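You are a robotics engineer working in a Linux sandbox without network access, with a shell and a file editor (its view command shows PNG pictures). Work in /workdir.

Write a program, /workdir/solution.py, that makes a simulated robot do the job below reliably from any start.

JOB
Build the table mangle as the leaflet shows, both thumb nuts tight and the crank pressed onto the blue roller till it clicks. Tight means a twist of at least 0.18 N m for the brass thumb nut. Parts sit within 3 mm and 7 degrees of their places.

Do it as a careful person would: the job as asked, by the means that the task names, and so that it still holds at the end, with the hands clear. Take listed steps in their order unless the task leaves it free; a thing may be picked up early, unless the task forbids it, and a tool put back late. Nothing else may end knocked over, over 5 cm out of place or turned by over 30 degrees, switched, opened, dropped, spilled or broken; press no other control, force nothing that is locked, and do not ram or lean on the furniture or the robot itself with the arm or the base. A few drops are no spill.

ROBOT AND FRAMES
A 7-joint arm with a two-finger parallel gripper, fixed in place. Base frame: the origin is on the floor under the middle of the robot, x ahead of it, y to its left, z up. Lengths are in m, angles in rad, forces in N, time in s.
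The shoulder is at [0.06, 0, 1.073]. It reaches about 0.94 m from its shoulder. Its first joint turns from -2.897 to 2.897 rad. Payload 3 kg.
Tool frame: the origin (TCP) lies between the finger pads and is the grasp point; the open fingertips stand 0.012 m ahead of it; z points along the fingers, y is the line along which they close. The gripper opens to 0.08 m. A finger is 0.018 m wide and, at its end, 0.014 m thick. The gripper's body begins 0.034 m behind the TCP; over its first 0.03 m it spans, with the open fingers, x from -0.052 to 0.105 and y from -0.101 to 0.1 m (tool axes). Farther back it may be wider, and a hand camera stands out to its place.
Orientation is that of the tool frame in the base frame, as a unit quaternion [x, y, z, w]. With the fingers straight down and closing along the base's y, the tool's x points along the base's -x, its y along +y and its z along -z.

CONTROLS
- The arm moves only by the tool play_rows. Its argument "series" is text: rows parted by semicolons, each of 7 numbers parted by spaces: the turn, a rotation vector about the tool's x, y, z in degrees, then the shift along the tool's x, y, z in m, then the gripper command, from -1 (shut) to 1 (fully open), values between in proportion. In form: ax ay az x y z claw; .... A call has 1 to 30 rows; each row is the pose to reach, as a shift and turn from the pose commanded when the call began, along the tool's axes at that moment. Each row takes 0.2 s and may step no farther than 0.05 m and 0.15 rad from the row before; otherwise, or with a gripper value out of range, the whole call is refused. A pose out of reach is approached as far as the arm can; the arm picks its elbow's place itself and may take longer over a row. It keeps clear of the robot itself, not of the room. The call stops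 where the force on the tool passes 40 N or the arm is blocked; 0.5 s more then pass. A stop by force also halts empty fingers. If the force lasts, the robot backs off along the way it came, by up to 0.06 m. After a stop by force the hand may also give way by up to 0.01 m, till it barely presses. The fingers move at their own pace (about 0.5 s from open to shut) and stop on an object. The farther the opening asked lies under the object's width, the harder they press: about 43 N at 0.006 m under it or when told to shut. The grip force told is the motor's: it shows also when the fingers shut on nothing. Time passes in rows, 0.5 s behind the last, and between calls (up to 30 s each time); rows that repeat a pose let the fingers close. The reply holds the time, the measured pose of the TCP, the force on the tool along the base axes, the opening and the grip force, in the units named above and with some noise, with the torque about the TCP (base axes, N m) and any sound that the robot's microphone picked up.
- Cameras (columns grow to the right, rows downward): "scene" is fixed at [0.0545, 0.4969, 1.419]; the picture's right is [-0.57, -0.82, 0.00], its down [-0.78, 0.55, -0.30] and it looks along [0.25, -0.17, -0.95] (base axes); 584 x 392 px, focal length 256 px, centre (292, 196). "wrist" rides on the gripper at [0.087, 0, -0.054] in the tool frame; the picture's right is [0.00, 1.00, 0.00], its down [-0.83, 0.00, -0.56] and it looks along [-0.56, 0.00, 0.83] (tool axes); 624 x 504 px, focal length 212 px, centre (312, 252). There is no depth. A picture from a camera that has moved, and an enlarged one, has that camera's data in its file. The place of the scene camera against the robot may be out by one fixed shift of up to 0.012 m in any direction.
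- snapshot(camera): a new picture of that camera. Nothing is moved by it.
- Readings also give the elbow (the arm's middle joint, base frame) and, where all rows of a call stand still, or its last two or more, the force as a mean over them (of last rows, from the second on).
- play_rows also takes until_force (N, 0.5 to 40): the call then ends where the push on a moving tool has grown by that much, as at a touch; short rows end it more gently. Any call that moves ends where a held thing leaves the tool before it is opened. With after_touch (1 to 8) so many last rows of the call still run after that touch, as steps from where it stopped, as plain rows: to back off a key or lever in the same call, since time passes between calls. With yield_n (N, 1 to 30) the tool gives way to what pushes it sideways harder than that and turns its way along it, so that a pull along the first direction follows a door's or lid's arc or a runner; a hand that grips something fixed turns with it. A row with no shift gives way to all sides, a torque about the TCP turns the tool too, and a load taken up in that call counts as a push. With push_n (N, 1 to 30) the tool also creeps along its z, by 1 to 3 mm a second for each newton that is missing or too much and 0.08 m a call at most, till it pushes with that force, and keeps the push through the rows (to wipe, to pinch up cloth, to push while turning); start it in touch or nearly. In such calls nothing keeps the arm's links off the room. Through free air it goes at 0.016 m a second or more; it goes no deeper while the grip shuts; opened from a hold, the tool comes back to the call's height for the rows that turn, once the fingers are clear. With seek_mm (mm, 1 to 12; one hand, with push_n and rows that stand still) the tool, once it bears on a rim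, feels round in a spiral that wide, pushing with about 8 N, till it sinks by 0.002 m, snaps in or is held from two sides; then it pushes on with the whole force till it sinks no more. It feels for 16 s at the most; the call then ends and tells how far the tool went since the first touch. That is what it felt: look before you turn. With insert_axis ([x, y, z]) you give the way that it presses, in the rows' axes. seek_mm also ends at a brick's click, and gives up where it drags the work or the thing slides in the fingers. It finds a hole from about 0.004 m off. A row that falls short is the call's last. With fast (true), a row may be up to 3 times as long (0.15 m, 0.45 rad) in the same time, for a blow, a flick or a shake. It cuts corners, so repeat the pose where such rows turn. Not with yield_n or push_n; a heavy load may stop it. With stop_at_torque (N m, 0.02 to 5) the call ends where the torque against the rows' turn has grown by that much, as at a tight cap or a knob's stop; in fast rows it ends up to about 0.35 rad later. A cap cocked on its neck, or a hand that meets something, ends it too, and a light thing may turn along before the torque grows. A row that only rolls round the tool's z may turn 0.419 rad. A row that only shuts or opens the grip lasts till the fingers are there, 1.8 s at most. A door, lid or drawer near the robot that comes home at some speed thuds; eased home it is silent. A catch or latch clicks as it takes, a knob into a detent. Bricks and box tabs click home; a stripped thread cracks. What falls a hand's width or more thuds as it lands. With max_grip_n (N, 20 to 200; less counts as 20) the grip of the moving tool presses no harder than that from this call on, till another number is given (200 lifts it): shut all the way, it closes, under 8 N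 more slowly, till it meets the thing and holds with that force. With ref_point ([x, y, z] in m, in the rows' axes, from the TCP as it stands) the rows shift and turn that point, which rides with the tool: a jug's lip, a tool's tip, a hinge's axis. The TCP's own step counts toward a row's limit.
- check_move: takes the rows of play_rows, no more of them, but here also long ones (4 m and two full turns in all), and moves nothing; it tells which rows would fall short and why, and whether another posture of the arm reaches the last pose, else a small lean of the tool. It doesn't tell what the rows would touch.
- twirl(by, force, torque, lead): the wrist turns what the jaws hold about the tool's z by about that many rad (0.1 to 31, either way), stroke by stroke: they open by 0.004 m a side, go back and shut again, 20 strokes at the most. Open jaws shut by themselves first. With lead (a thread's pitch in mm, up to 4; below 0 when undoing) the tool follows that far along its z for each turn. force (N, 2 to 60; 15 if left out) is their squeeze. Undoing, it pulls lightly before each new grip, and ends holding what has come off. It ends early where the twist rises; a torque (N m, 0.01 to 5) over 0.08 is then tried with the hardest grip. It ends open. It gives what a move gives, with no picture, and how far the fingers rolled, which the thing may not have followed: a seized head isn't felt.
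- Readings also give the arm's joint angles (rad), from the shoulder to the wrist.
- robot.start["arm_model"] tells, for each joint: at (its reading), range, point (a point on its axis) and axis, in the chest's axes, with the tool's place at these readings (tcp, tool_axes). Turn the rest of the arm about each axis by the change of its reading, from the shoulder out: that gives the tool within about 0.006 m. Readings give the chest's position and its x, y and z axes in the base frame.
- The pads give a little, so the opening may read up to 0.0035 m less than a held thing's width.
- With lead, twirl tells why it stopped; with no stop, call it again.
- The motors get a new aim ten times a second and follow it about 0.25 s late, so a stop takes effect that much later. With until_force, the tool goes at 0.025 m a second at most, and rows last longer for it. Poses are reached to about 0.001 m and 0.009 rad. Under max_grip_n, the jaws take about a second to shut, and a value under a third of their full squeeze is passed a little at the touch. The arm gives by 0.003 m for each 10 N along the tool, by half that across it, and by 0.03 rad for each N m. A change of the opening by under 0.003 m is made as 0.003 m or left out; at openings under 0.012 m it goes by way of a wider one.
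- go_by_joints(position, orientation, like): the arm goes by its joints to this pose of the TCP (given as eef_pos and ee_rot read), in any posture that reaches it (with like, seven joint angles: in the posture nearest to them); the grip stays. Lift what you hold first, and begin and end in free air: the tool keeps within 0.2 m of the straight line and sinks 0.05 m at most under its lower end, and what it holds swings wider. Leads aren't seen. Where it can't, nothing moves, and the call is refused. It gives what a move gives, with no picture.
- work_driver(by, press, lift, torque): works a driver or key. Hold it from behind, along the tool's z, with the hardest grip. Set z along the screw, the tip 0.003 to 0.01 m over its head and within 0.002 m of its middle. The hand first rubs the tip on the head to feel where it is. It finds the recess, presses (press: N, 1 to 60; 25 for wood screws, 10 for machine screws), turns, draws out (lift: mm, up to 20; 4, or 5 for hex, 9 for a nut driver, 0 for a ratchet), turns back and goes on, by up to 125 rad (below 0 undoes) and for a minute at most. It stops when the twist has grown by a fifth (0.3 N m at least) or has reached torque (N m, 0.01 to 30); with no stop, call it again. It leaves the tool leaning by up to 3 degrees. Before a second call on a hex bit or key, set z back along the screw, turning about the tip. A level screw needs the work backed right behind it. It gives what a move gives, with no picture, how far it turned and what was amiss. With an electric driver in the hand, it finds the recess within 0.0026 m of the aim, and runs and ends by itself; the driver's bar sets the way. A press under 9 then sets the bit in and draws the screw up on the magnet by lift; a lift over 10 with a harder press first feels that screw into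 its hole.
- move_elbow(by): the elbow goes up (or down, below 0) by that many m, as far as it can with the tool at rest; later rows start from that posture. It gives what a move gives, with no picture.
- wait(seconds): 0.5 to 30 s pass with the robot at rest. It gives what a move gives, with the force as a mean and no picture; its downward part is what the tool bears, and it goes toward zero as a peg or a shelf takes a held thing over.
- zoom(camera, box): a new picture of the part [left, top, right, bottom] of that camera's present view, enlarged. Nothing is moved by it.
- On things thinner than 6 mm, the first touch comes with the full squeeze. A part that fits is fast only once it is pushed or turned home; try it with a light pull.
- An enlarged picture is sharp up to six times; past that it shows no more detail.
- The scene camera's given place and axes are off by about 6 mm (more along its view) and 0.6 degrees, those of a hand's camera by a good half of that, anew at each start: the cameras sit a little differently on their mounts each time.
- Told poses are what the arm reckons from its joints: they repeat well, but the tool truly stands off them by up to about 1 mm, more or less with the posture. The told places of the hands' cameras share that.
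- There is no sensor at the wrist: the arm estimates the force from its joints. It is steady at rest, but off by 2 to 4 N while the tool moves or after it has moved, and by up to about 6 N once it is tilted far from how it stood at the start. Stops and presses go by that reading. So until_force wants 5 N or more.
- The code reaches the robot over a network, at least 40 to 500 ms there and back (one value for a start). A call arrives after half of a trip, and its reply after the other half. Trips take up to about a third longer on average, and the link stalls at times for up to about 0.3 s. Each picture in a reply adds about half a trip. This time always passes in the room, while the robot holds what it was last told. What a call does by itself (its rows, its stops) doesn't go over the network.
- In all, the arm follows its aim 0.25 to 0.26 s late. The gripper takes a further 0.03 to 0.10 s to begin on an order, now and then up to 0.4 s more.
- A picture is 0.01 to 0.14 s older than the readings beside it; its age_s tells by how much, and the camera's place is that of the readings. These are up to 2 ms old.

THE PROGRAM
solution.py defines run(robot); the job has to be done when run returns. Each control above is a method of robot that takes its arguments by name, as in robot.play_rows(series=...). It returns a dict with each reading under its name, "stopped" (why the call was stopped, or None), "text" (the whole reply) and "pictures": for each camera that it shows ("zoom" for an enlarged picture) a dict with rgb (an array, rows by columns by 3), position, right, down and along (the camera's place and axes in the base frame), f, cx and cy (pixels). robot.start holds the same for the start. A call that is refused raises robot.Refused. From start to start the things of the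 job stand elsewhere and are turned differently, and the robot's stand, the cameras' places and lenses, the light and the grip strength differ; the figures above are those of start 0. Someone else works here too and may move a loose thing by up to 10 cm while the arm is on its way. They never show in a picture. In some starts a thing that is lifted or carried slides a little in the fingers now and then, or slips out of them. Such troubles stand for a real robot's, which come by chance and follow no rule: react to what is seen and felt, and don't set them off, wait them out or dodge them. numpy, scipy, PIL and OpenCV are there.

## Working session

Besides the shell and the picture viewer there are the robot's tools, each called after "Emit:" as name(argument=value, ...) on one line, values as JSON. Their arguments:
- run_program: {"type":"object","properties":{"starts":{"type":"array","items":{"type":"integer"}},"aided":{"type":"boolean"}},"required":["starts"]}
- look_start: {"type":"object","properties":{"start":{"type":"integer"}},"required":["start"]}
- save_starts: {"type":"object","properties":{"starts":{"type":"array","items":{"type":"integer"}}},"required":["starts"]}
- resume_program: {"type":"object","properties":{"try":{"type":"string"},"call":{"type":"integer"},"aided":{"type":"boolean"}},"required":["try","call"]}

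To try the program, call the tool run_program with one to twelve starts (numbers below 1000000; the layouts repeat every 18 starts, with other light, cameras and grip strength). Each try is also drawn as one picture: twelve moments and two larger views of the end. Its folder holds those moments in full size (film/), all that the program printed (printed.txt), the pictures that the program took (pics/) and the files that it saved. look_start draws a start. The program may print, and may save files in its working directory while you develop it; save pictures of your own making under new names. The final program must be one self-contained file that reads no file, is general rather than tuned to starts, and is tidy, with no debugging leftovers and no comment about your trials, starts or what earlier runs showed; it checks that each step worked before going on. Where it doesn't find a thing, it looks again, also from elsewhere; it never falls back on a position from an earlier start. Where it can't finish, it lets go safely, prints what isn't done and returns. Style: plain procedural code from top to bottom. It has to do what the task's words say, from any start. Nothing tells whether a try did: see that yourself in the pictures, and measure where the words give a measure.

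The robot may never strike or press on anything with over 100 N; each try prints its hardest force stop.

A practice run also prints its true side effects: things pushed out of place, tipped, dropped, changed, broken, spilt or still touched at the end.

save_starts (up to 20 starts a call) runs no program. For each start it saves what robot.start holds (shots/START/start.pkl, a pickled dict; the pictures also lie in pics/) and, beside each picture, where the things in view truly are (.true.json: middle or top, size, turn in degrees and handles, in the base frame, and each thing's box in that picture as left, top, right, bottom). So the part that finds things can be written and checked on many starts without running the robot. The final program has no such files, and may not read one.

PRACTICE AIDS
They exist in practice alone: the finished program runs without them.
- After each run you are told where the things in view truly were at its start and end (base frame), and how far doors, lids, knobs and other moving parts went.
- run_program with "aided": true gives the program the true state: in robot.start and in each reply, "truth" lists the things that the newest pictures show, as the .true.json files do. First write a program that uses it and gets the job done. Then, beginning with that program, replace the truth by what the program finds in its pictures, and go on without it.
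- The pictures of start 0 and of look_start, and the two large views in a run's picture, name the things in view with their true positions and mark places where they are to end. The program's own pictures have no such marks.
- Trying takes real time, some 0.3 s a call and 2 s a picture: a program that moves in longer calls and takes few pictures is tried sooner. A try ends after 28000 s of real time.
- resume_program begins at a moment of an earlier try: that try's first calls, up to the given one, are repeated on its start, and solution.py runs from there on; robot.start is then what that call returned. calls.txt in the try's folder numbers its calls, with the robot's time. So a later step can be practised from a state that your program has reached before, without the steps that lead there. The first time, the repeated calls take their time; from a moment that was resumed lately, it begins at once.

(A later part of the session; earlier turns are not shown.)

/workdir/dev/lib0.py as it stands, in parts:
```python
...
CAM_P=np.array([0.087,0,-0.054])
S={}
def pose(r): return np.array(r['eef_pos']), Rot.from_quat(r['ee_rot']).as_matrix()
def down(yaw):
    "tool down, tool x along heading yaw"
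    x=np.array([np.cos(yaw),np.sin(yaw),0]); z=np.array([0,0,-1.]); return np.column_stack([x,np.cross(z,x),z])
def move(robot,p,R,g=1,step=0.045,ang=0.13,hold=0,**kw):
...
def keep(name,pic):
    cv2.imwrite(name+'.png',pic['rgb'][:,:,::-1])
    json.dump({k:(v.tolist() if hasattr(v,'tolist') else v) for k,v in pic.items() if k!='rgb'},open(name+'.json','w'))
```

View /workdir/dev/t.png

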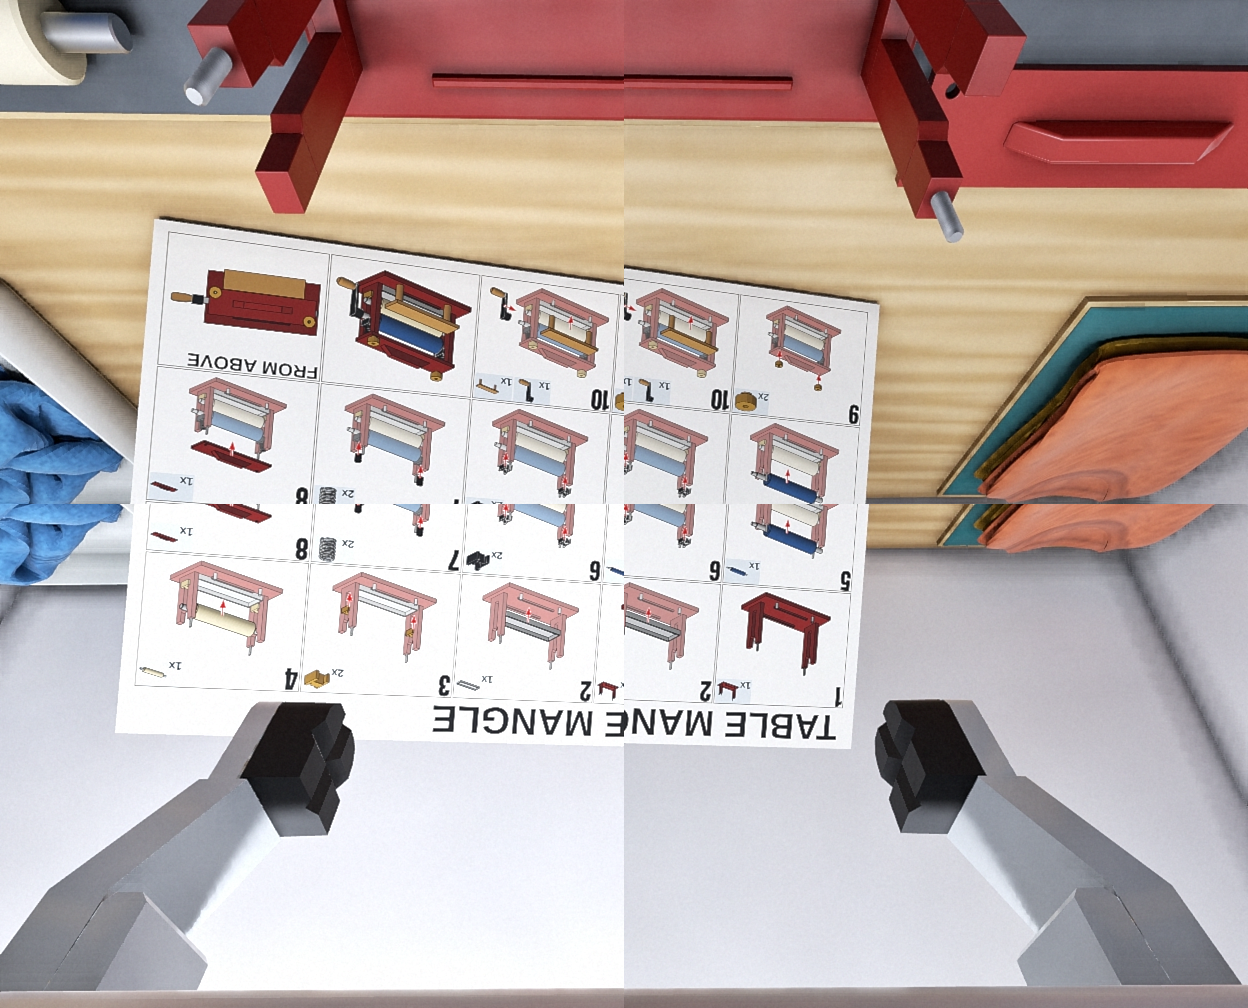

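```bash
cd /workdir; cat >> dev/lib0.py <<'E'
def proj(pic,P):
    d=np.asarray(P,float)-pic['position']; z=d@pic['along']
    return np.stack([pic['cx']+pic['f']*(d@pic['right'])/z,pic['cy']+pic['f']*(d@pic['down'])/z],-1)
def wcam():
    p,R=pose(S['r'])
    return dict(position=p+R@CAM_P,right=R[:,1],down=R@np.array([-0.8278,0,-0.5609]),along=R@np.array([-0.5609,0,0.8278]),f=211.8,cx=312.,cy=252.)
def zoom_at(robot,P,k=6,name=None):
    u,v=proj(wcam(),P); w,h=312/k,252/k
    u=np.clip(u,w,624-w); v=np.clip(v,h,504-h)
    r=robot.zoom(camera='wrist',box=[int(round(x)) for x in (u-w,v-h,u+w,v+h)])
    if name: keep(name,r['pictures']['zoom'])
    return r['pictures']['zoom']
E
cat dev/lib0.py > solution.py; cat >> solution.py <<'E'
def run(robot):
    S['cmd']=pose(robot.start)
    R=down(np.pi)@Rot.from_euler('y',-25,degrees=True).as_matrix()
    r=move(robot,np.array([0.5,-0.1,1.15]),down(np.pi))
    r=move(robot,np.array([0.68,0.0,1.05]),R)
    for j,v in enumerate([272,212,152]):
        for i,u in enumerate([365,297,232,168]):
            v2=v+[18,14,10,4][i]-(0 if j==0 else 0)
            r=robot.zoom(camera='wrist',box=[u-45,v2-36,u+45,v2+36]); keep(f'leaf{j*4+i:02d}',r['pictures']['zoom'])
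    F=np.array([0.663,-0.001,0.808])
    r=move(robot,np.array([0.60,0.0,0.98]),down(np.pi))
    zoom_at(robot,F,2,'fa'); zoom_at(robot,F+[0,0.1,0],3.5,'fb'); zoom_at(robot,F+[0,-0.1,0],3.5,'fc')
    r=move(robot,np.array([0.55,0.0,0.87]),R)
    zoom_at(robot,F,1.7,'fd'); zoom_at(robot,F+[0,0.1,0],2.5,'fe'); zoom_at(robot,F+[0,-0.1,0],2.5,'ff')
    r=move(robot,np.array([0.55,0.0,0.98]),down(np.pi))
    r=move(robot,np.array([0.66,0.0,0.96]),down(np.pi/2))
    zoom_at(robot,F+[0,0.1,0],2.5,'fg')
    r=move(robot,np.array([0.66,0.0,0.96]),down(np.pi))
    r=move(robot,np.array([0.66,0.0,0.96]),down(-np.pi/2))
    zoom_at(robot,F+[0,-0.1,0],2.5,'fh')
    r=move(robot,np.array([0.66,0.0,0.96]),down(np.pi))
    for n,P,k in [('gutter',[0.49,0.002,0.737],2),('brass',[0.416,-0.032,0.736],6),('black',[0.527,0.134,0.741],6),('nut',[0.415,0.105,0.737],6),('spring',[0.446,0.379,0.741],6),('bar',[0.731,0.244,0.742],1.7),('shelf',[0.496,0.232,0.757],2),('crank',[0.477,-0.264,0.739],4),('drive',[0.605,-0.326,0.748],1.6)]:
        P=np.array(P)
        r=move(robot,np.array([P[0],P[1],0.96]),down(np.pi))
        r=move(robot,np.array([P[0]-0.02,P[1],0.82]),down(np.pi))
        zoom_at(robot,P,k,'p_'+n)
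        r=move(robot,np.array([P[0],P[1],0.96]),down(np.pi))
E
```

```text
(no output)
```

Emit:
run_program(starts=[7])

```text
start 7: the program ran to its end; ended at 78 s after 65 calls; force stops 0; side effects: none; picture: runs/004_start7/film.png
truly, at the start (base frame, m): table mangle frame middle [0.663, -0.001, 0.808], turned -91.0 degrees; mangle gutter middle [0.49, 0.002, 0.737], turned -91.0 degrees; plain roller middle [0.68, -0.316, 0.748], turned -179.0 degrees; drive roller middle [0.605, -0.326, 0.748], turned 177.0 degrees; brass bearing middle [0.489, 0.314, 0.736], turned -149.0 degrees; black bearing middle [0.573, 0.304, 0.741], turned -174.0 degrees; coil spring middle [0.613, 0.17, 0.741], turned -91.0 degrees; brass bearing middle [0.416, -0.032, 0.736], turned 89.0 degrees; black bearing middle [0.527, 0.134, 0.741], turned 66.0 degrees; coil spring middle [0.446, 0.379, 0.741], turned -155.0 degrees; mangle top bar middle [0.731, 0.244, 0.742], turned -91.0 degrees; feed shelf middle [0.496, 0.232, 0.757], turned 179.0 degrees; brass thumb nut middle [0.614, 0.367, 0.737], turned 87.0 degrees; brass thumb nut middle [0.415, 0.105, 0.737], turned -57.0 degrees; black roller crank middle [0.477, -0.264, 0.739], turned -3.0 degrees; grey work board middle [0.559, -0.029, 0.732], turned -91.0 degrees
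truly, at the end (base frame, m): table mangle frame middle [0.663, -0.001, 0.808], turned -91.0 degrees; mangle gutter middle [0.49, 0.002, 0.737], turned -91.0 degrees; plain roller middle [0.68, -0.316, 0.748], turned -179.0 degrees; drive roller middle [0.605, -0.326, 0.748], turned 177.0 degrees; brass bearing middle [0.489, 0.314, 0.736], turned -149.0 degrees; black bearing middle [0.573, 0.304, 0.741], turned -174.0 degrees; coil spring middle [0.613, 0.17, 0.741], turned -91.0 degrees; brass bearing middle [0.416, -0.032, 0.736], turned 89.0 degrees; black bearing middle [0.527, 0.134, 0.741], turned 66.0 degrees; coil spring middle [0.446, 0.379, 0.741], turned -155.0 degrees; mangle top bar middle [0.731, 0.244, 0.742], turned -91.0 degrees; feed shelf middle [0.496, 0.232, 0.757], turned 179.0 degrees; brass thumb nut middle [0.614, 0.367, 0.737], turned 87.0 degrees; brass thumb nut middle [0.415, 0.105, 0.737], turned -57.0 degrees; black roller crank middle [0.477, -0.264, 0.739], turned -3.0 degrees; grey work board middle [0.559, -0.029, 0.732], turned -91.0 degrees
02 0.82 ] err [-0.3  0.3 -0.5] [-0.   -0.11  0.23] None [0.5, 0.3, 1.0] 0.08 30.5
move [0.49  0.002 0.96 ] err [-0.3 -0.1 -0.2] [ 0.23 -0.23  0.23] None [0.3, -1.9, -0.8] 0.08 32.3
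move [ 0.416 -0.032  0.96 ] err [-0.2 -0.3 -0.3] [ 0.34 -0.34  0.23] None [0.1, 0.4, -0.3] 0.08 33.3
move [ 0.396 -0.032  0.82 ] err [ 0.   0.  -0.1] [0.   0.11 0.  ] None [0.5, -0.5, 1.2] 0.08 34.9
move [ 0.416 -0.032  0.96 ] err [-0.2  0.2 -0.1] [ 0.11 -0.11  0.11] None [-0.6, 0.0, 0.0] 0.08 36.6
move [0.527 0.134 0.96 ] err [ 0.4  0.  -0.2] [-0.11  0.11  0.11] None [-0.6, -2.2, -0.1] 0.08 38.4
move [0.507 0.134 0.82 ] err [-0.1  0.2 -1. ] [-0.11  0.11  0.11] None [-1.0, -0.1, -0.9] 0.08 40.0
move [0.527 0.134 0.96 ] err [ 0.  -0.2  0.3] [ 0.11 -0.    0.11] None [-0.6, -0.4, -1.1] 0.08 41.8
move [0.415 0.105 0.96 ] err [ 0.3 -0.7 -0.4] [ 0.23 -0.23  0.11] None [-0.1, -1.1, -0.2] 0.08 43.1
move [0.395 0.105 0.82 ] err [-0.3 -0.2  0.1] [-0.23  0.    0.11] None [-0.4, -1.4, 0.4] 0.08 44.7
move [0.415 0.105 0.96 ] err [-0.4 -0.3 -0.3] [-0.34 -0.11  0.11] None [-0.5, 0.7, -1.0] 0.08 46.5
move [0.446 0.379 0.96 ] err [ 0.2  0.1 -0.3] [-0.11  0.    0.  ] None [-0.8, -0.7, 0.6] 0.08 48.9
move [0.426 0.379 0.82 ] err [-0.3 -0.2 -1. ] [-0.11  0.    0.  ] None [0.1, 1.2, 1.7] 0.08 50.5
move [0.446 0.379 0.96 ] err [-0.3 -0.5  0.2] [0. 0. 0.] None [0.1, 0.0, -1.3] 0.08 52.3
move [0.731 0.244 0.96 ] err [0.  0.1 0. ] [0.   0.34 0.23] None [-1.5, 0.2, 0.7] 0.08 54.5
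move [0.711 0.244 0.82 ] err [ 0.4 -0.8 -0.3] [-0.11  0.    0.11] None [-0.2, -0.8, 0.8] 0.08 56.0
move [0.731 0.244 0.96 ] err [ 0.1 -0.1 -0.3] [-0.11  0.11  0.11] None [0.2, -0.6, 0.1] 0.08 57.9
move [0.496 0.232 0.96 ] err [ 0.  -0.2 -0.8] [0. 0. 0.] None [-0.6, 0.3, 0.8] 0.08 60.1
move [0.476 0.232 0.82 ] err [ 0.2  0.2 -0.2] [-0.11  0.    0.11] None [-0.3, -0.3, 0.1] 0.08 61.5
move [0.496 0.232 0.96 ] err [ 0.1  0.  -0.6] [0.   0.   0.11] None [-0.4, 0.6, 0.6] 0.08 63.4
move [ 0.477 -0.264  0.96 ] err [0.6 0.3 0.1] [0.   0.   0.11] None [0.0, -0.4, 0.5] 0.08 67.2
move [ 0.457 -0.264  0.82 ] err [ 0.6 -0.2 -0.2] [0. 0. 0.] None [-2.2, -0.3, 1.0] 0.08 69.5
move [ 0.477 -0.264  0.96 ] err [0.  0.1 0.1] [0.   0.   0.11] None [-0.4, -1.1, -0.2] 0.08 71.9
move [ 0.605 -0.326  0.96 ] err [-0.5 -0.4  1. ] [0. 0. 0.] None [-0.1, -1.1, -1.7] 0.08 74.1
move [ 0.585 -0.326  0.82 ] err [-0.7 -0.1  0.1] [0. 0. 0.] None [-0.3, -0.9, 0.5] 0.08 75.8
move [ 0.605 -0.326  0.96 ] err [ 0.1 -0.5 -0.7] [0. 0. 0.] None [-0.9, 0.3, 0.3] 0.08 78.2
```

```bash
cd /workdir; ls runs/004_start7; cat > dev/tile.py <<'E'
import sys,cv2,numpy as np
# usage: tile.py out cols scale flip files...
out,cols,sc,flip=sys.argv[1],int(sys.argv[2]),float(sys.argv[3]),int(sys.argv[4])
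ims=[]
for f in sys.argv[5:]:
    i=cv2.imread(f)
    if flip: i=i[::-1,::-1].copy()
    i=cv2.resize(i,None,fx=sc,fy=sc,interpolation=cv2.INTER_AREA if sc<1 else cv2.INTER_CUBIC)
    cv2.putText(i,f.split('/')[-1][:-4],(4,16),0,0.5,(0,255,255),1)
    ims.append(i)
h=max(i.shape[0] for i in ims);w=max(i.shape[1] for i in ims)
rows=(len(ims)+cols-1)//cols
M=np.zeros((rows*h,cols*w,3),np.uint8)
for k,i in enumerate(ims): M[k//cols*h:k//cols*h+i.shape[0],k%cols*w:k%cols*w+i.shape[1]]=i
cv2.imwrite(out,M)
E
D=$(dirname $(find runs/004_start7 -name leaf00.png)); python3 dev/tile.py dev/t.png 3 1 1 $D/leaf0[0-5].png;  python3 dev/tile.py dev/t2.png 3 1 1 $D/leaf0[6-9].png $D/leaf1*.png
```

```text
calls.txt
fa.json
fa.png
fb.json
fb.png
fc.json
fc.png
fd.json
fd.png
fe.json
fe.png
ff.json
ff.png
fg.json
fg.png
fh.json
fh.png
film
film.png
leaf00.json
leaf00.png
leaf01.json
leaf01.png
leaf02.json
leaf02.png
leaf03.json
leaf03.png
leaf04.json
leaf04.png
leaf05.json
leaf05.png
leaf06.json
leaf06.png
leaf07.json
leaf07.png
leaf08.json
leaf08.png
leaf09.json
leaf09.png
leaf10.json
leaf10.png
leaf11.json
leaf11.png
p_bar.json
p_bar.png
p_black.json
p_black.png
p_brass.json
p_brass.png
p_crank.json
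p_crank.png
p_drive.json
p_drive.png
p_gutter.json
p_gutter.png
p_nut.json
p_nut.png
p_shelf.json
p_shelf.png
p_spring.json
p_spring.png
pics
printed.txt
solution.py
```

View /workdir/dev/t.png

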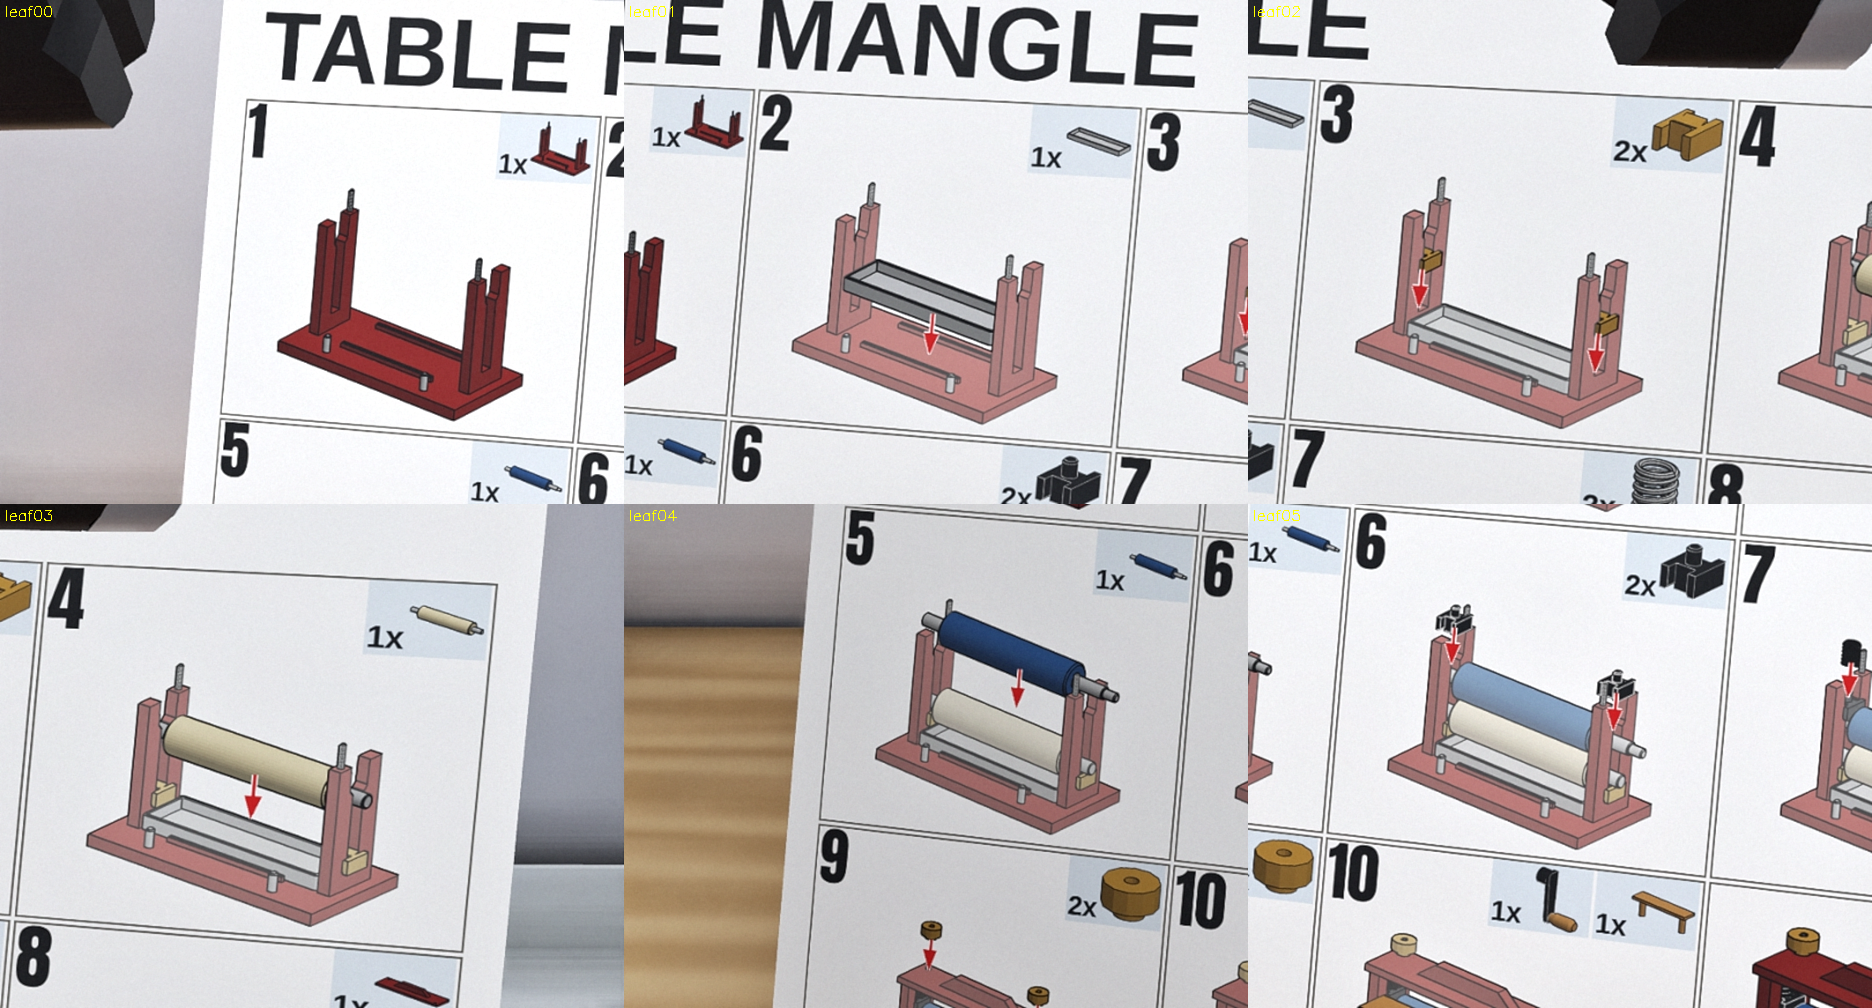

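View /workdir/dev/t2.png

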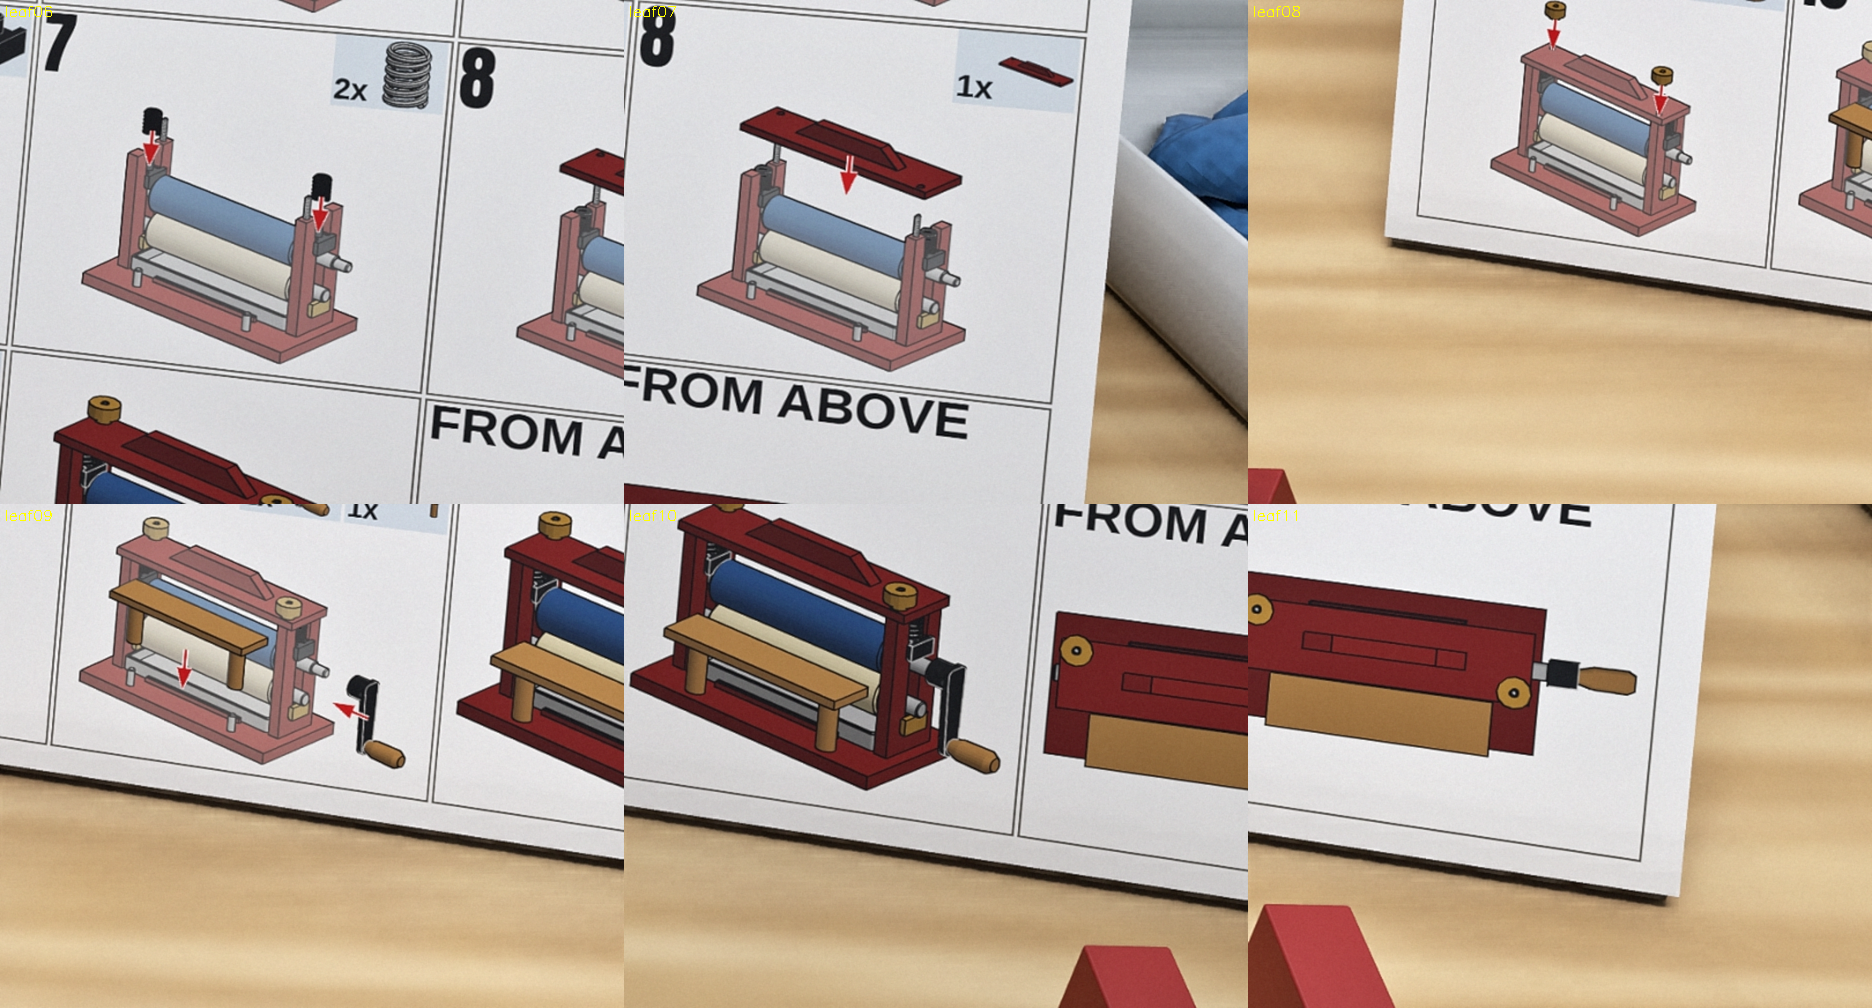

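```bash
cd /workdir; D=runs/004_start7; python3 dev/tile.py dev/t.png 3 1 1 $D/f[b-c].png $D/f[e-h].png;  python3 dev/tile.py dev/t2.png 3 1 1 $D/p_*.png
```

```text
(no output)
```

View /workdir/dev/t.png

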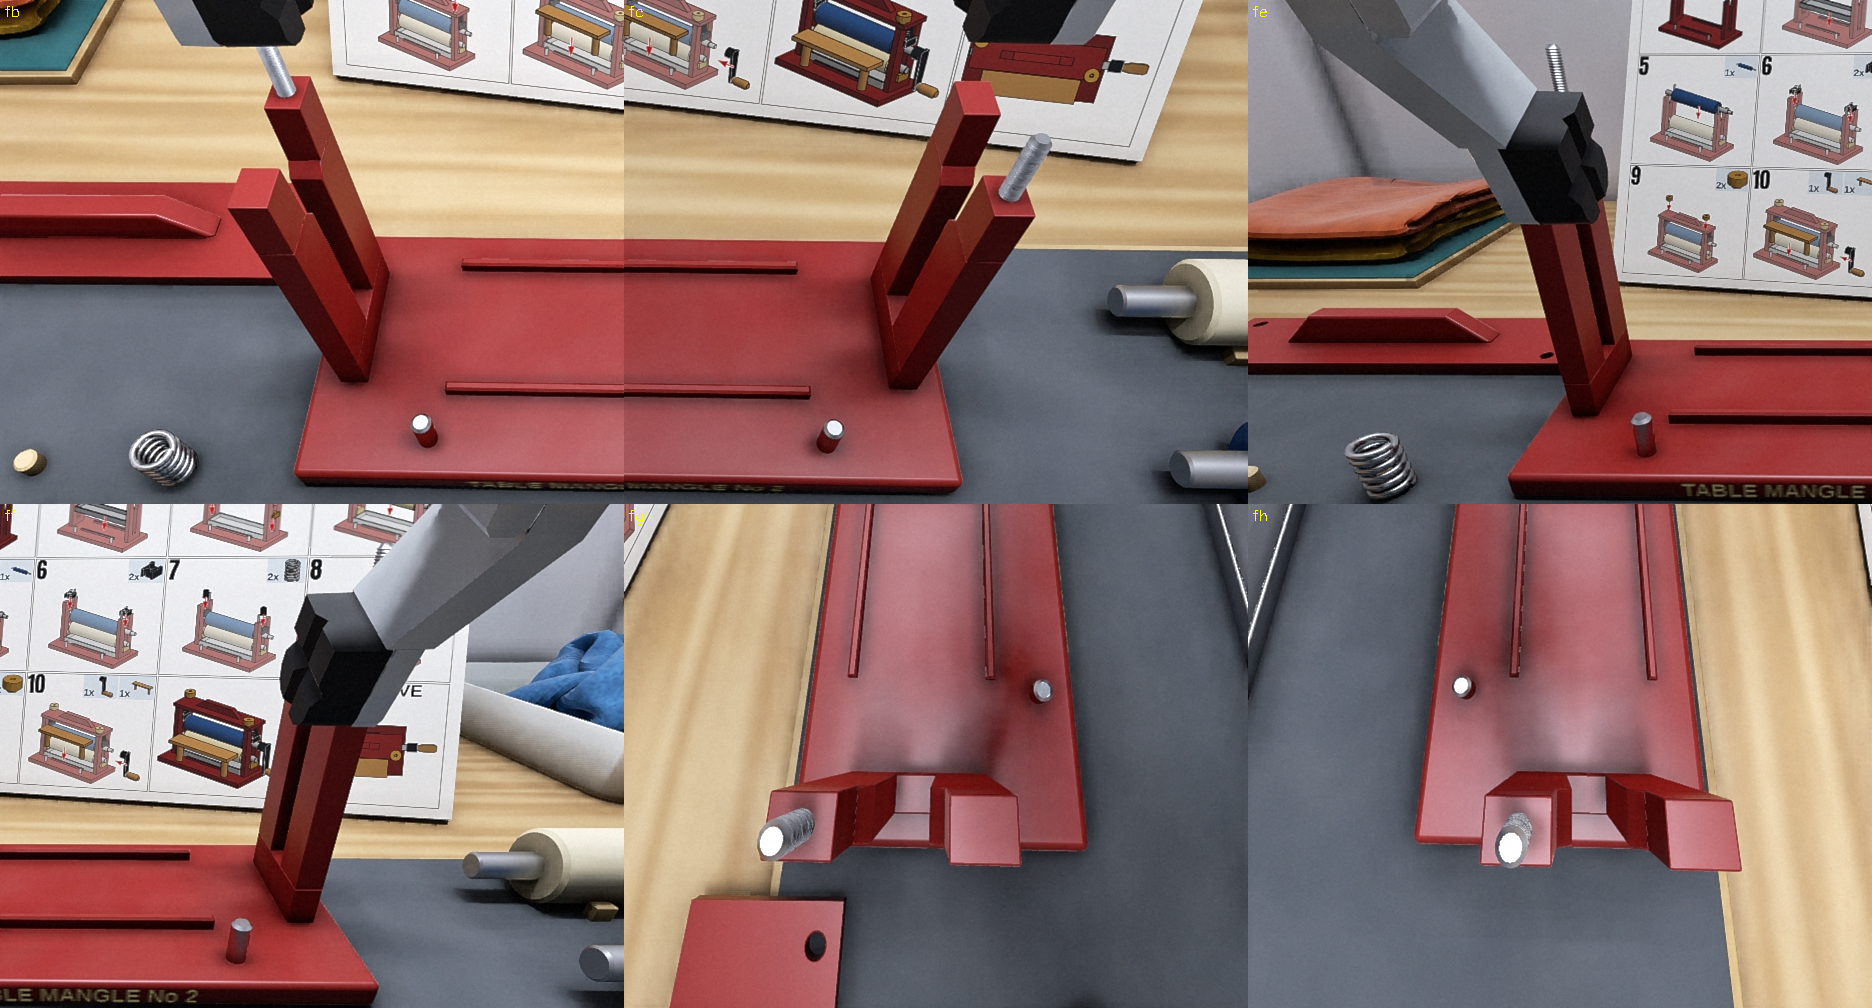

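View /workdir/dev/t2.png

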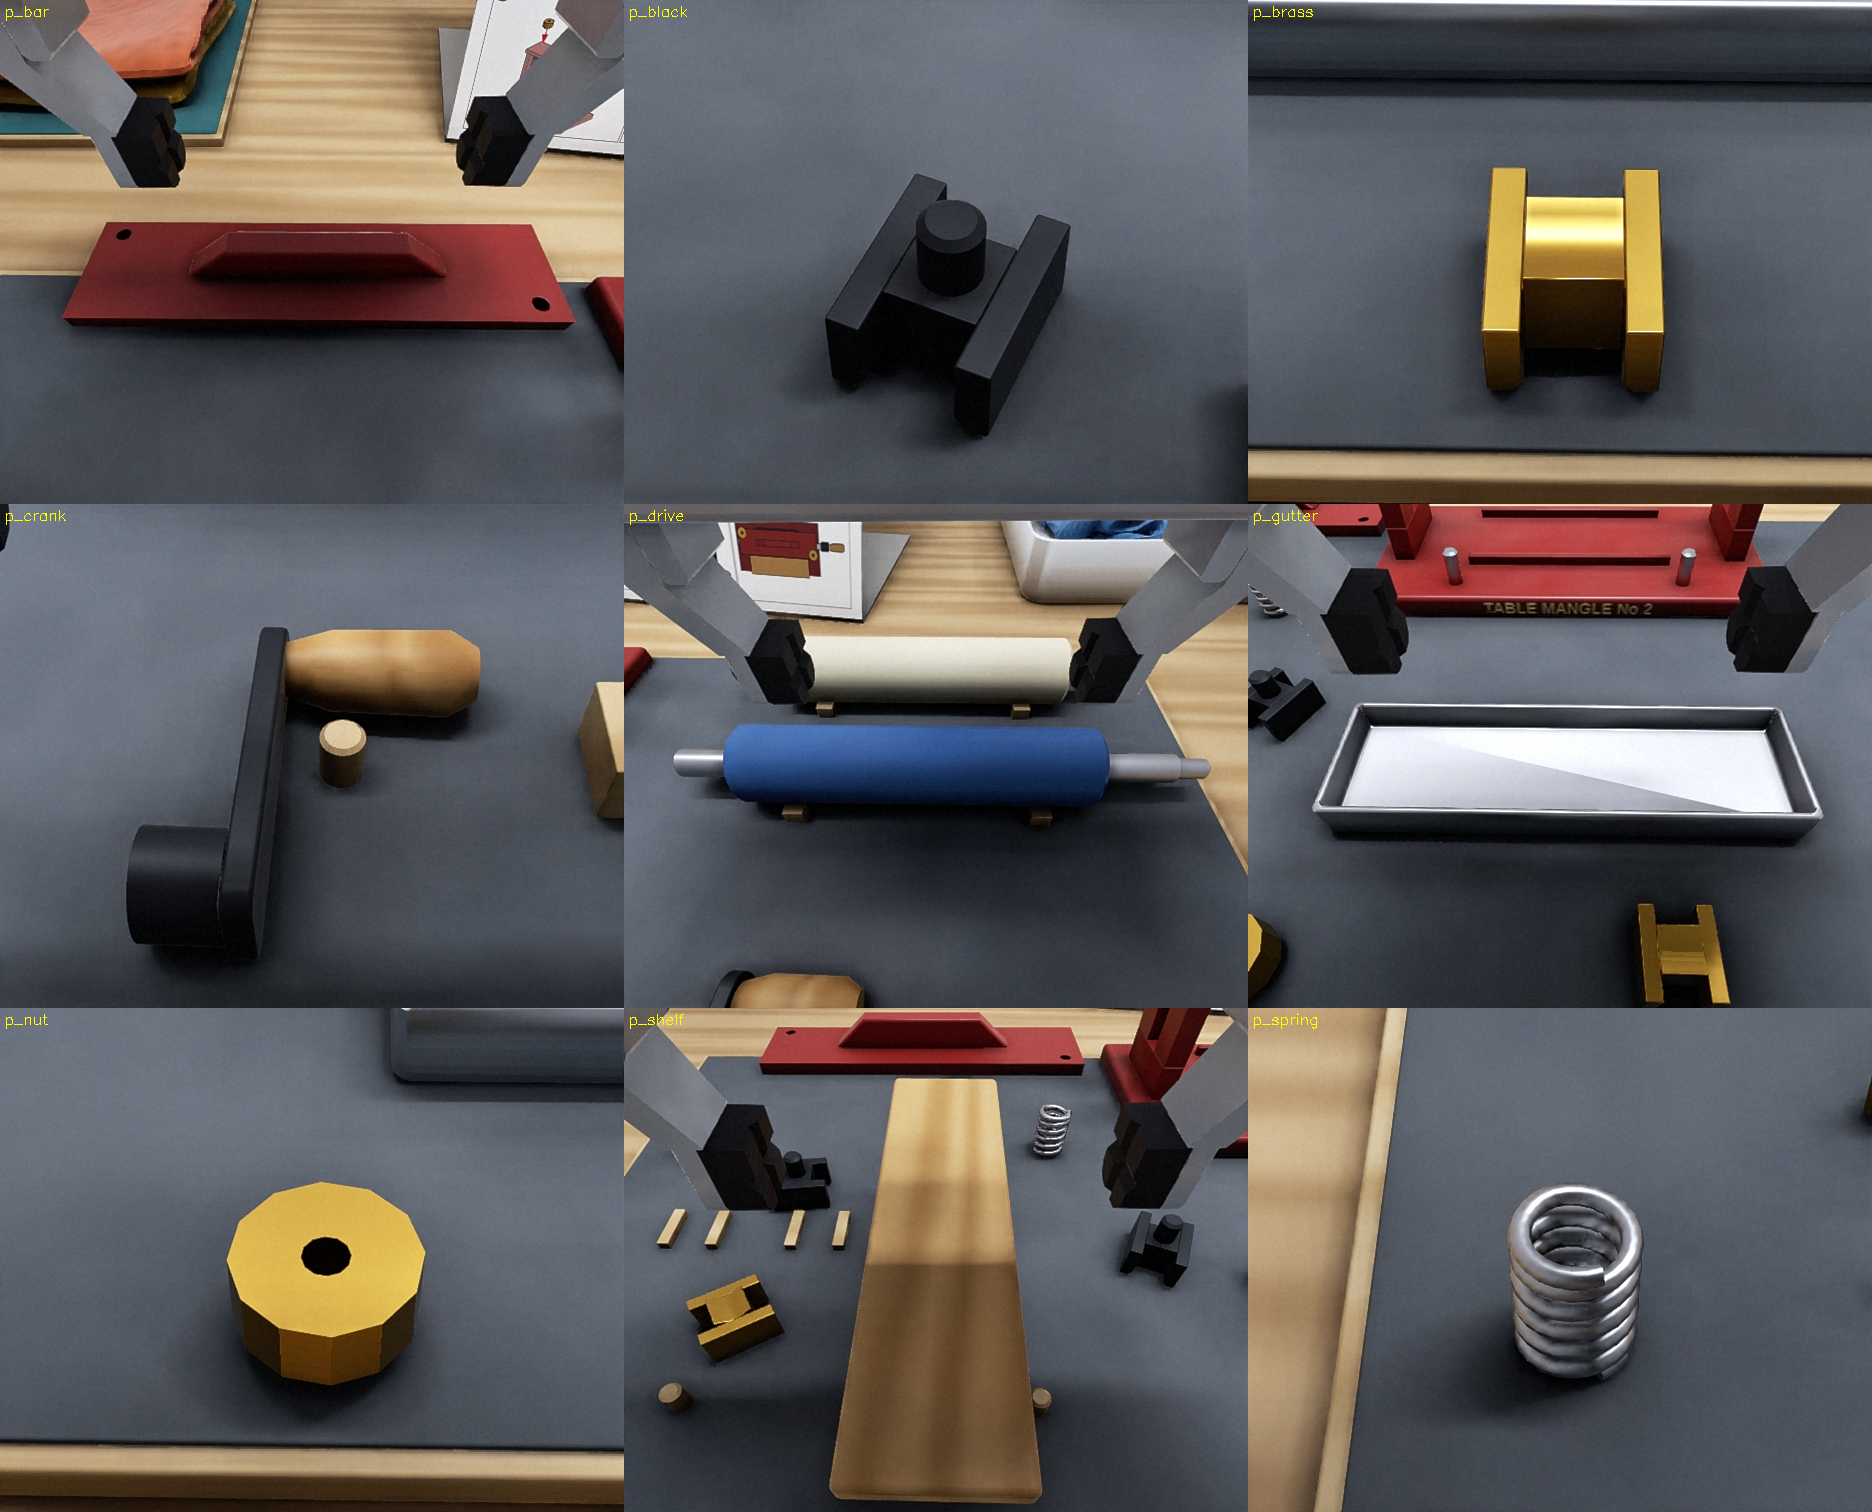

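```bash
cd /workdir; cat > dev/lay.py <<'E'
import pickle, json, numpy as np
for s in range(18):
    T={}
    for cam in ['scene','wrist']:
        for t in json.load(open(f'shots/{s}/pics/000_{cam}.true.json'))['things']:
            T[(t['name'],tuple(t['centre']))]=t
    F=[t for t in T.values() if 'frame' in t['name']][0]
    a=np.radians(F['yaw']); R=np.array([[np.cos(a),np.sin(a)],[-np.sin(a),np.cos(a)]])
    print('==',s,F['centre'],F['yaw'],'robot at',np.round(R@(np.array([0.06,0])-F['centre'][:2]),3), len(T))
    o=[]
    for k in sorted(T):
        t=T[k]
        if t is F or 'board' in k[0]: continue
        q=R@(np.array(t['centre'][:2])-F['centre'][:2])
        n=''.join(w[:2] for w in t['name'].split()[-2:])
        y=(t['yaw']-F['yaw']+180)%360-180
        o.append(f"{n}({q[0]*1000:.0f},{q[1]*1000:.0f},{t['centre'][2]*1000-729:.0f};{y:.0f}"+(f" T{t['tilt']}" if t['tilt'] and not(t['tilt']==90 and 'ro' in n[2:]) else '')+")")
    print('  ',' '.join(o))
E
python3 dev/lay.py
```

```text
== 0 [0.483, 0.525, 0.808] -45.0 robot at [ 0.072 -0.67 ] 15
   blbe(-402,-106,12;76) blbe(-345,-122,16;-136) rocr(294,-259,11;-127 T87) brbe(-100,-264,7;89) brbe(-221,-136,7;-156) thnu(-424,-161,1;95 T42) thnu(-147,-109,8;39) cosp(-375,-194,12;69) cosp(-170,-53,12;0) drro(326,-53,19;-92) fesh(-261,-213,28;0) magu(83,-190,8;-127) toba(-296,35,13;6) plro(315,22,19;-88)
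== 1 [0.518, 0.49, 0.808] -45.0 robot at [ 0.023 -0.67 ] 16
   blbe(-40,-205,12;65) blbe(-113,-95,12;126) rocr(-33,-275,6;-172 T89) brbe(-347,-76,7;-60) brbe(-269,-79,7;25) thnu(-332,-255,8;-114) cosp(-327,-188,12;119) cosp(-170,-52,12;0) drro(327,-52,19;-91) fesh(-196,-224,28;-143) magu(134,-219,8;91) male(-4,186,124;-1) toba(-265,22,13;0) plro(315,23,19;-88)
== 2 [0.613, 0.03, 0.808] -90.0 robot at [ 0.03  -0.553] 16
   blbe(-319,-288,7;-94 T25) blbe(-393,-151,12;-103) rocr(123,-123,10;97 T89) brbe(26,-250,7;157) brbe(-267,-147,7;135) thnu(-274,-286,1;-171 T42) thnu(-397,-68,8;65) cosp(-212,-145,12;168) cosp(-170,-53,12;0) drro(326,-53,19;-92) fesh(-260,-213,28;0) magu(-57,-160,8;172) toba(-265,22,13;0) plro(315,22,19;-88)
== 3 [0.491, 0.515, 0.808] -44.0 robot at [ 0.048 -0.67 ] 16
   blbe(-196,-268,12;120) blbe(-102,-186,12;67) rocr(284,-122,10;-12 T89) brbe(-219,-94,7;41) brbe(-154,-134,7;-79) thnu(-352,-128,8;-135) thnu(-393,-79,8;-126) cosp(-208,-159,12;-141) cosp(-171,-52,12;0) drro(326,-56,19;-92) fesh(-318,-241,28;-159) magu(8,-209,8;55) toba(-266,23,13;0) plro(315,19,19;-88)
== 4 [0.342, 0.525, 0.808] -45.0 robot at [ 0.172 -0.571] 16
   blbe(-409,-170,12;154) blbe(-293,-255,12;158) rocr(260,-110,10;-169 T89) brbe(-147,-147,7;6) brbe(24,-270,7;-8) thnu(-346,-218,8;-19) thnu(-231,-177,8;-7) cosp(-207,-272,12;56) cosp(-170,-53,12;0) drro(326,-53,19;-92) fesh(-93,-249,28;9) magu(-1,-173,8;0) toba(-265,22,13;0) plro(315,22,19;-88)
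== 5 [0.491, 0.517, 0.808] -45.0 robot at [ 0.061 -0.67 ] 16
   blbe(-315,-283,9;-137 T21) blbe(-218,-286,7;-61 T27) rocr(326,-200,10;-124 T89) brbe(-151,-252,7;71) brbe(-129,-170,7;-110) thnu(-228,-98,8;20) thnu(-264,-48,8;67) cosp(-408,-120,12;-165) cosp(-170,-53,12;0) drro(327,-55,19;-92) fesh(-342,-211,28;-7) magu(106,-209,8;61) toba(-265,23,13;0) plro(315,20,19;-89)
== 6 [0.412, 0.596, 0.808] -45.0 robot at [ 0.173 -0.67 ] 16
   blbe(-136,-240,12;-19) blbe(-104,-159,12;-139) rocr(214,-166,10;-25 T89) brbe(-331,-72,7;-72) brbe(-104,-91,7;106) thnu(-341,-264,8;-116) thnu(-240,-286,1;-24 T42) cosp(-177,-231,12;167) cosp(-187,-59,12;-102) drro(327,-52,19;-91) fesh(-346,-201,28;-172) magu(-11,-208,8;83) toba(-265,22,13;0) plro(315,23,19;-88)
== 7 [0.663, -0.001, 0.808] -91.0 robot at [ 0.01  -0.603] 16
   blbe(-133,-138,12;157) blbe(-303,-95,12;-83) rocr(266,-181,10;88 T89) brbe(35,-246,7;-180) brbe(-312,-179,7;-58) thnu(-102,-250,8;34) thnu(-367,-55,8;178) cosp(-376,-224,12;-64) cosp(-170,-53,12;0) drro(326,-52,19;-92) fesh(-230,-171,28;-90) magu(0,-173,8;0) toba(-246,64,13;0) plro(315,22,19;-88)
== 8 [0.483, 0.455, 0.808] -45.0 robot at [ 0.023 -0.621] 16
   blbe(-228,-286,7;119 T27) blbe(-11,-221,12;-18) rocr(289,-271,6;-169 T89) brbe(-314,-270,7;-173) brbe(-146,-194,7;97) thnu(-382,-218,8;-83) thnu(-322,-49,8;111) cosp(-170,-54,12;0) cosp(-80,-121,12;159) drro(327,-54,19;-91) fesh(-260,-214,28;0) magu(122,-231,8;-10) toba(-308,76,12;150 T6) plro(315,21,19;-88)
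== 9 [0.521, 0.412, 0.808] -44.0 robot at [-0.045 -0.617] 16
   blbe(-323,-165,12;1) blbe(-418,-28,10;135 T25) rocr(172,-98,10;179 T89) brbe(-231,-155,7;-19) brbe(10,-234,7;75) thnu(-409,-148,8;-2) thnu(-83,-110,8;133) cosp(-304,-48,12;142) cosp(-171,-51,12;0) drro(326,-55,19;-92) fesh(-323,-230,28;9) magu(-2,-173,8;0) toba(-265,25,13;0) plro(316,20,19;-89)
== 10 [0.49, 0.52, 0.808] -46.0 robot at [ 0.075 -0.671] 16
   blbe(-322,-298,3;100 T90) blbe(-187,-92,12;77) rocr(137,-121,10;-77 T89) brbe(-353,-154,7;15) brbe(-229,-145,7;-23) thnu(-132,-234,8;-176) thnu(-89,-99,8;-30) cosp(-170,-53,12;0) cosp(-45,-113,12;55) drro(326,-52,19;-92) fesh(-259,-214,28;0) magu(164,-224,8;14) toba(-245,16,13;171) plro(315,22,19;-88)
== 11 [0.411, -0.459, 0.808] -135.0 robot at [-0.076 -0.573] 15
   blbe(-392,-178,12;0) blbe(-421,-19,9;-121 T22) rocr(378,-137,10;103 T89) brbe(-35,-286,3;-165 T23) brbe(-257,-151,7;171) thnu(-150,-117,8;-83) thnu(-303,-158,8;-53) cosp(-334,-288,-1;-179 T90) cosp(-171,-52,12;0) drro(326,-54,19;-92) fesh(-221,-216,28;-178) magu(150,-167,8;-153) toba(-265,23,13;0) plro(315,21,19;-89)
== 12 [0.518, 0.49, 0.808] -45.0 robot at [ 0.023 -0.67 ] 16
   blbe(-144,-288,8;-169 T20) blbe(-58,-190,12;38) rocr(348,-177,10;-101 T89) brbe(-330,-161,7;57) brbe(32,-240,7;-96) thnu(-424,-165,3;95 T90) thnu(-82,-257,8;-114) cosp(-349,-58,12;161) cosp(-170,-52,12;0) drro(327,-52,19;-92) fesh(-271,-257,28;0) magu(156,-208,8;-119) toba(-265,22,13;0) plro(315,23,19;-89)
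== 13 [0.448, 0.561, 0.808] -45.0 robot at [ 0.122 -0.671] 16
   blbe(-214,-257,12;97) blbe(-120,-175,12;144) rocr(41,-249,10;3 T89) brbe(-306,-53,7;104) brbe(95,-95,7;-17) thnu(-384,-52,8;112) thnu(-105,-247,8;-144) cosp(-170,-54,12;0) cosp(-62,-95,12;141) drro(327,-54,19;-92) fesh(-337,-213,28;20) magu(68,-181,8;-173) toba(-265,22,13;0) plro(315,22,19;-88)
== 14 [0.373, 0.483, 0.808] -44.0 robot at [ 0.11  -0.565] 16
   blbe(-353,-226,12;-50) blbe(-263,-188,12;-69) rocr(70,-102,10;-1 T89) brbe(-410,-183,7;-138) brbe(1,-233,7;122) thnu(-401,-64,8;25) thnu(-355,-50,8;0) cosp(-170,-51,12;0) drro(326,-56,19;-92) fesh(-135,-249,28;-10) magu(-1,-173,8;0) male(20,240,124;-5) toba(-264,24,13;0) plro(316,20,19;-88)
== 15 [0.483, 0.525, 0.808] -45.0 robot at [ 0.072 -0.67 ] 16
   blbe(-396,-132,12;-23) blbe(-158,-237,12;118) rocr(267,-132,10;176 T89) brbe(-98,-281,4;22 T22) brbe(8,-238,7;-160) thnu(-250,-219,8;32) thnu(-237,-148,8;76) cosp(-41,-272,12;32) cosp(-170,-53,12;0) drro(326,-53,19;-92) fesh(-385,-185,24;-179 T4) magu(-0,-173,8;0) toba(-265,22,13;0) plro(315,22,19;-89)
== 16 [0.518, 0.419, 0.808] -45.0 robot at [-0.028 -0.62 ] 15
   blbe(-280,-61,12;-133) blbe(-88,-172,12;102) rocr(267,-228,10;79 T89) brbe(-166,-284,3;-105 T27) brbe(-230,-122,7;5) thnu(-425,-163,3;82 T90) thnu(-78,-233,8;114) cosp(-139,-190,12;-152) cosp(-170,-52,12;0) drro(327,-52,19;-92) fesh(-284,-219,28;36) magu(-4,-110,8;0) toba(-265,22,13;0) plro(315,23,19;-89)
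== 17 [0.472, -0.456, 0.808] -135.0 robot at [-0.031 -0.614] 16
   blbe(-36,-203,12;-171) blbe(-123,-247,12;-11) rocr(62,-140,10;63 T89) brbe(-94,-165,7;154) brbe(-267,-89,7;128) thnu(-321,-44,8;112) thnu(-405,-43,8;172) cosp(-170,-52,12;0) cosp(-397,-113,12;-77) drro(327,-55,19;-92) fesh(-309,-189,28;-178) magu(173,-201,8;-94) toba(-264,23,13;0) plro(315,20,19;-88)
```

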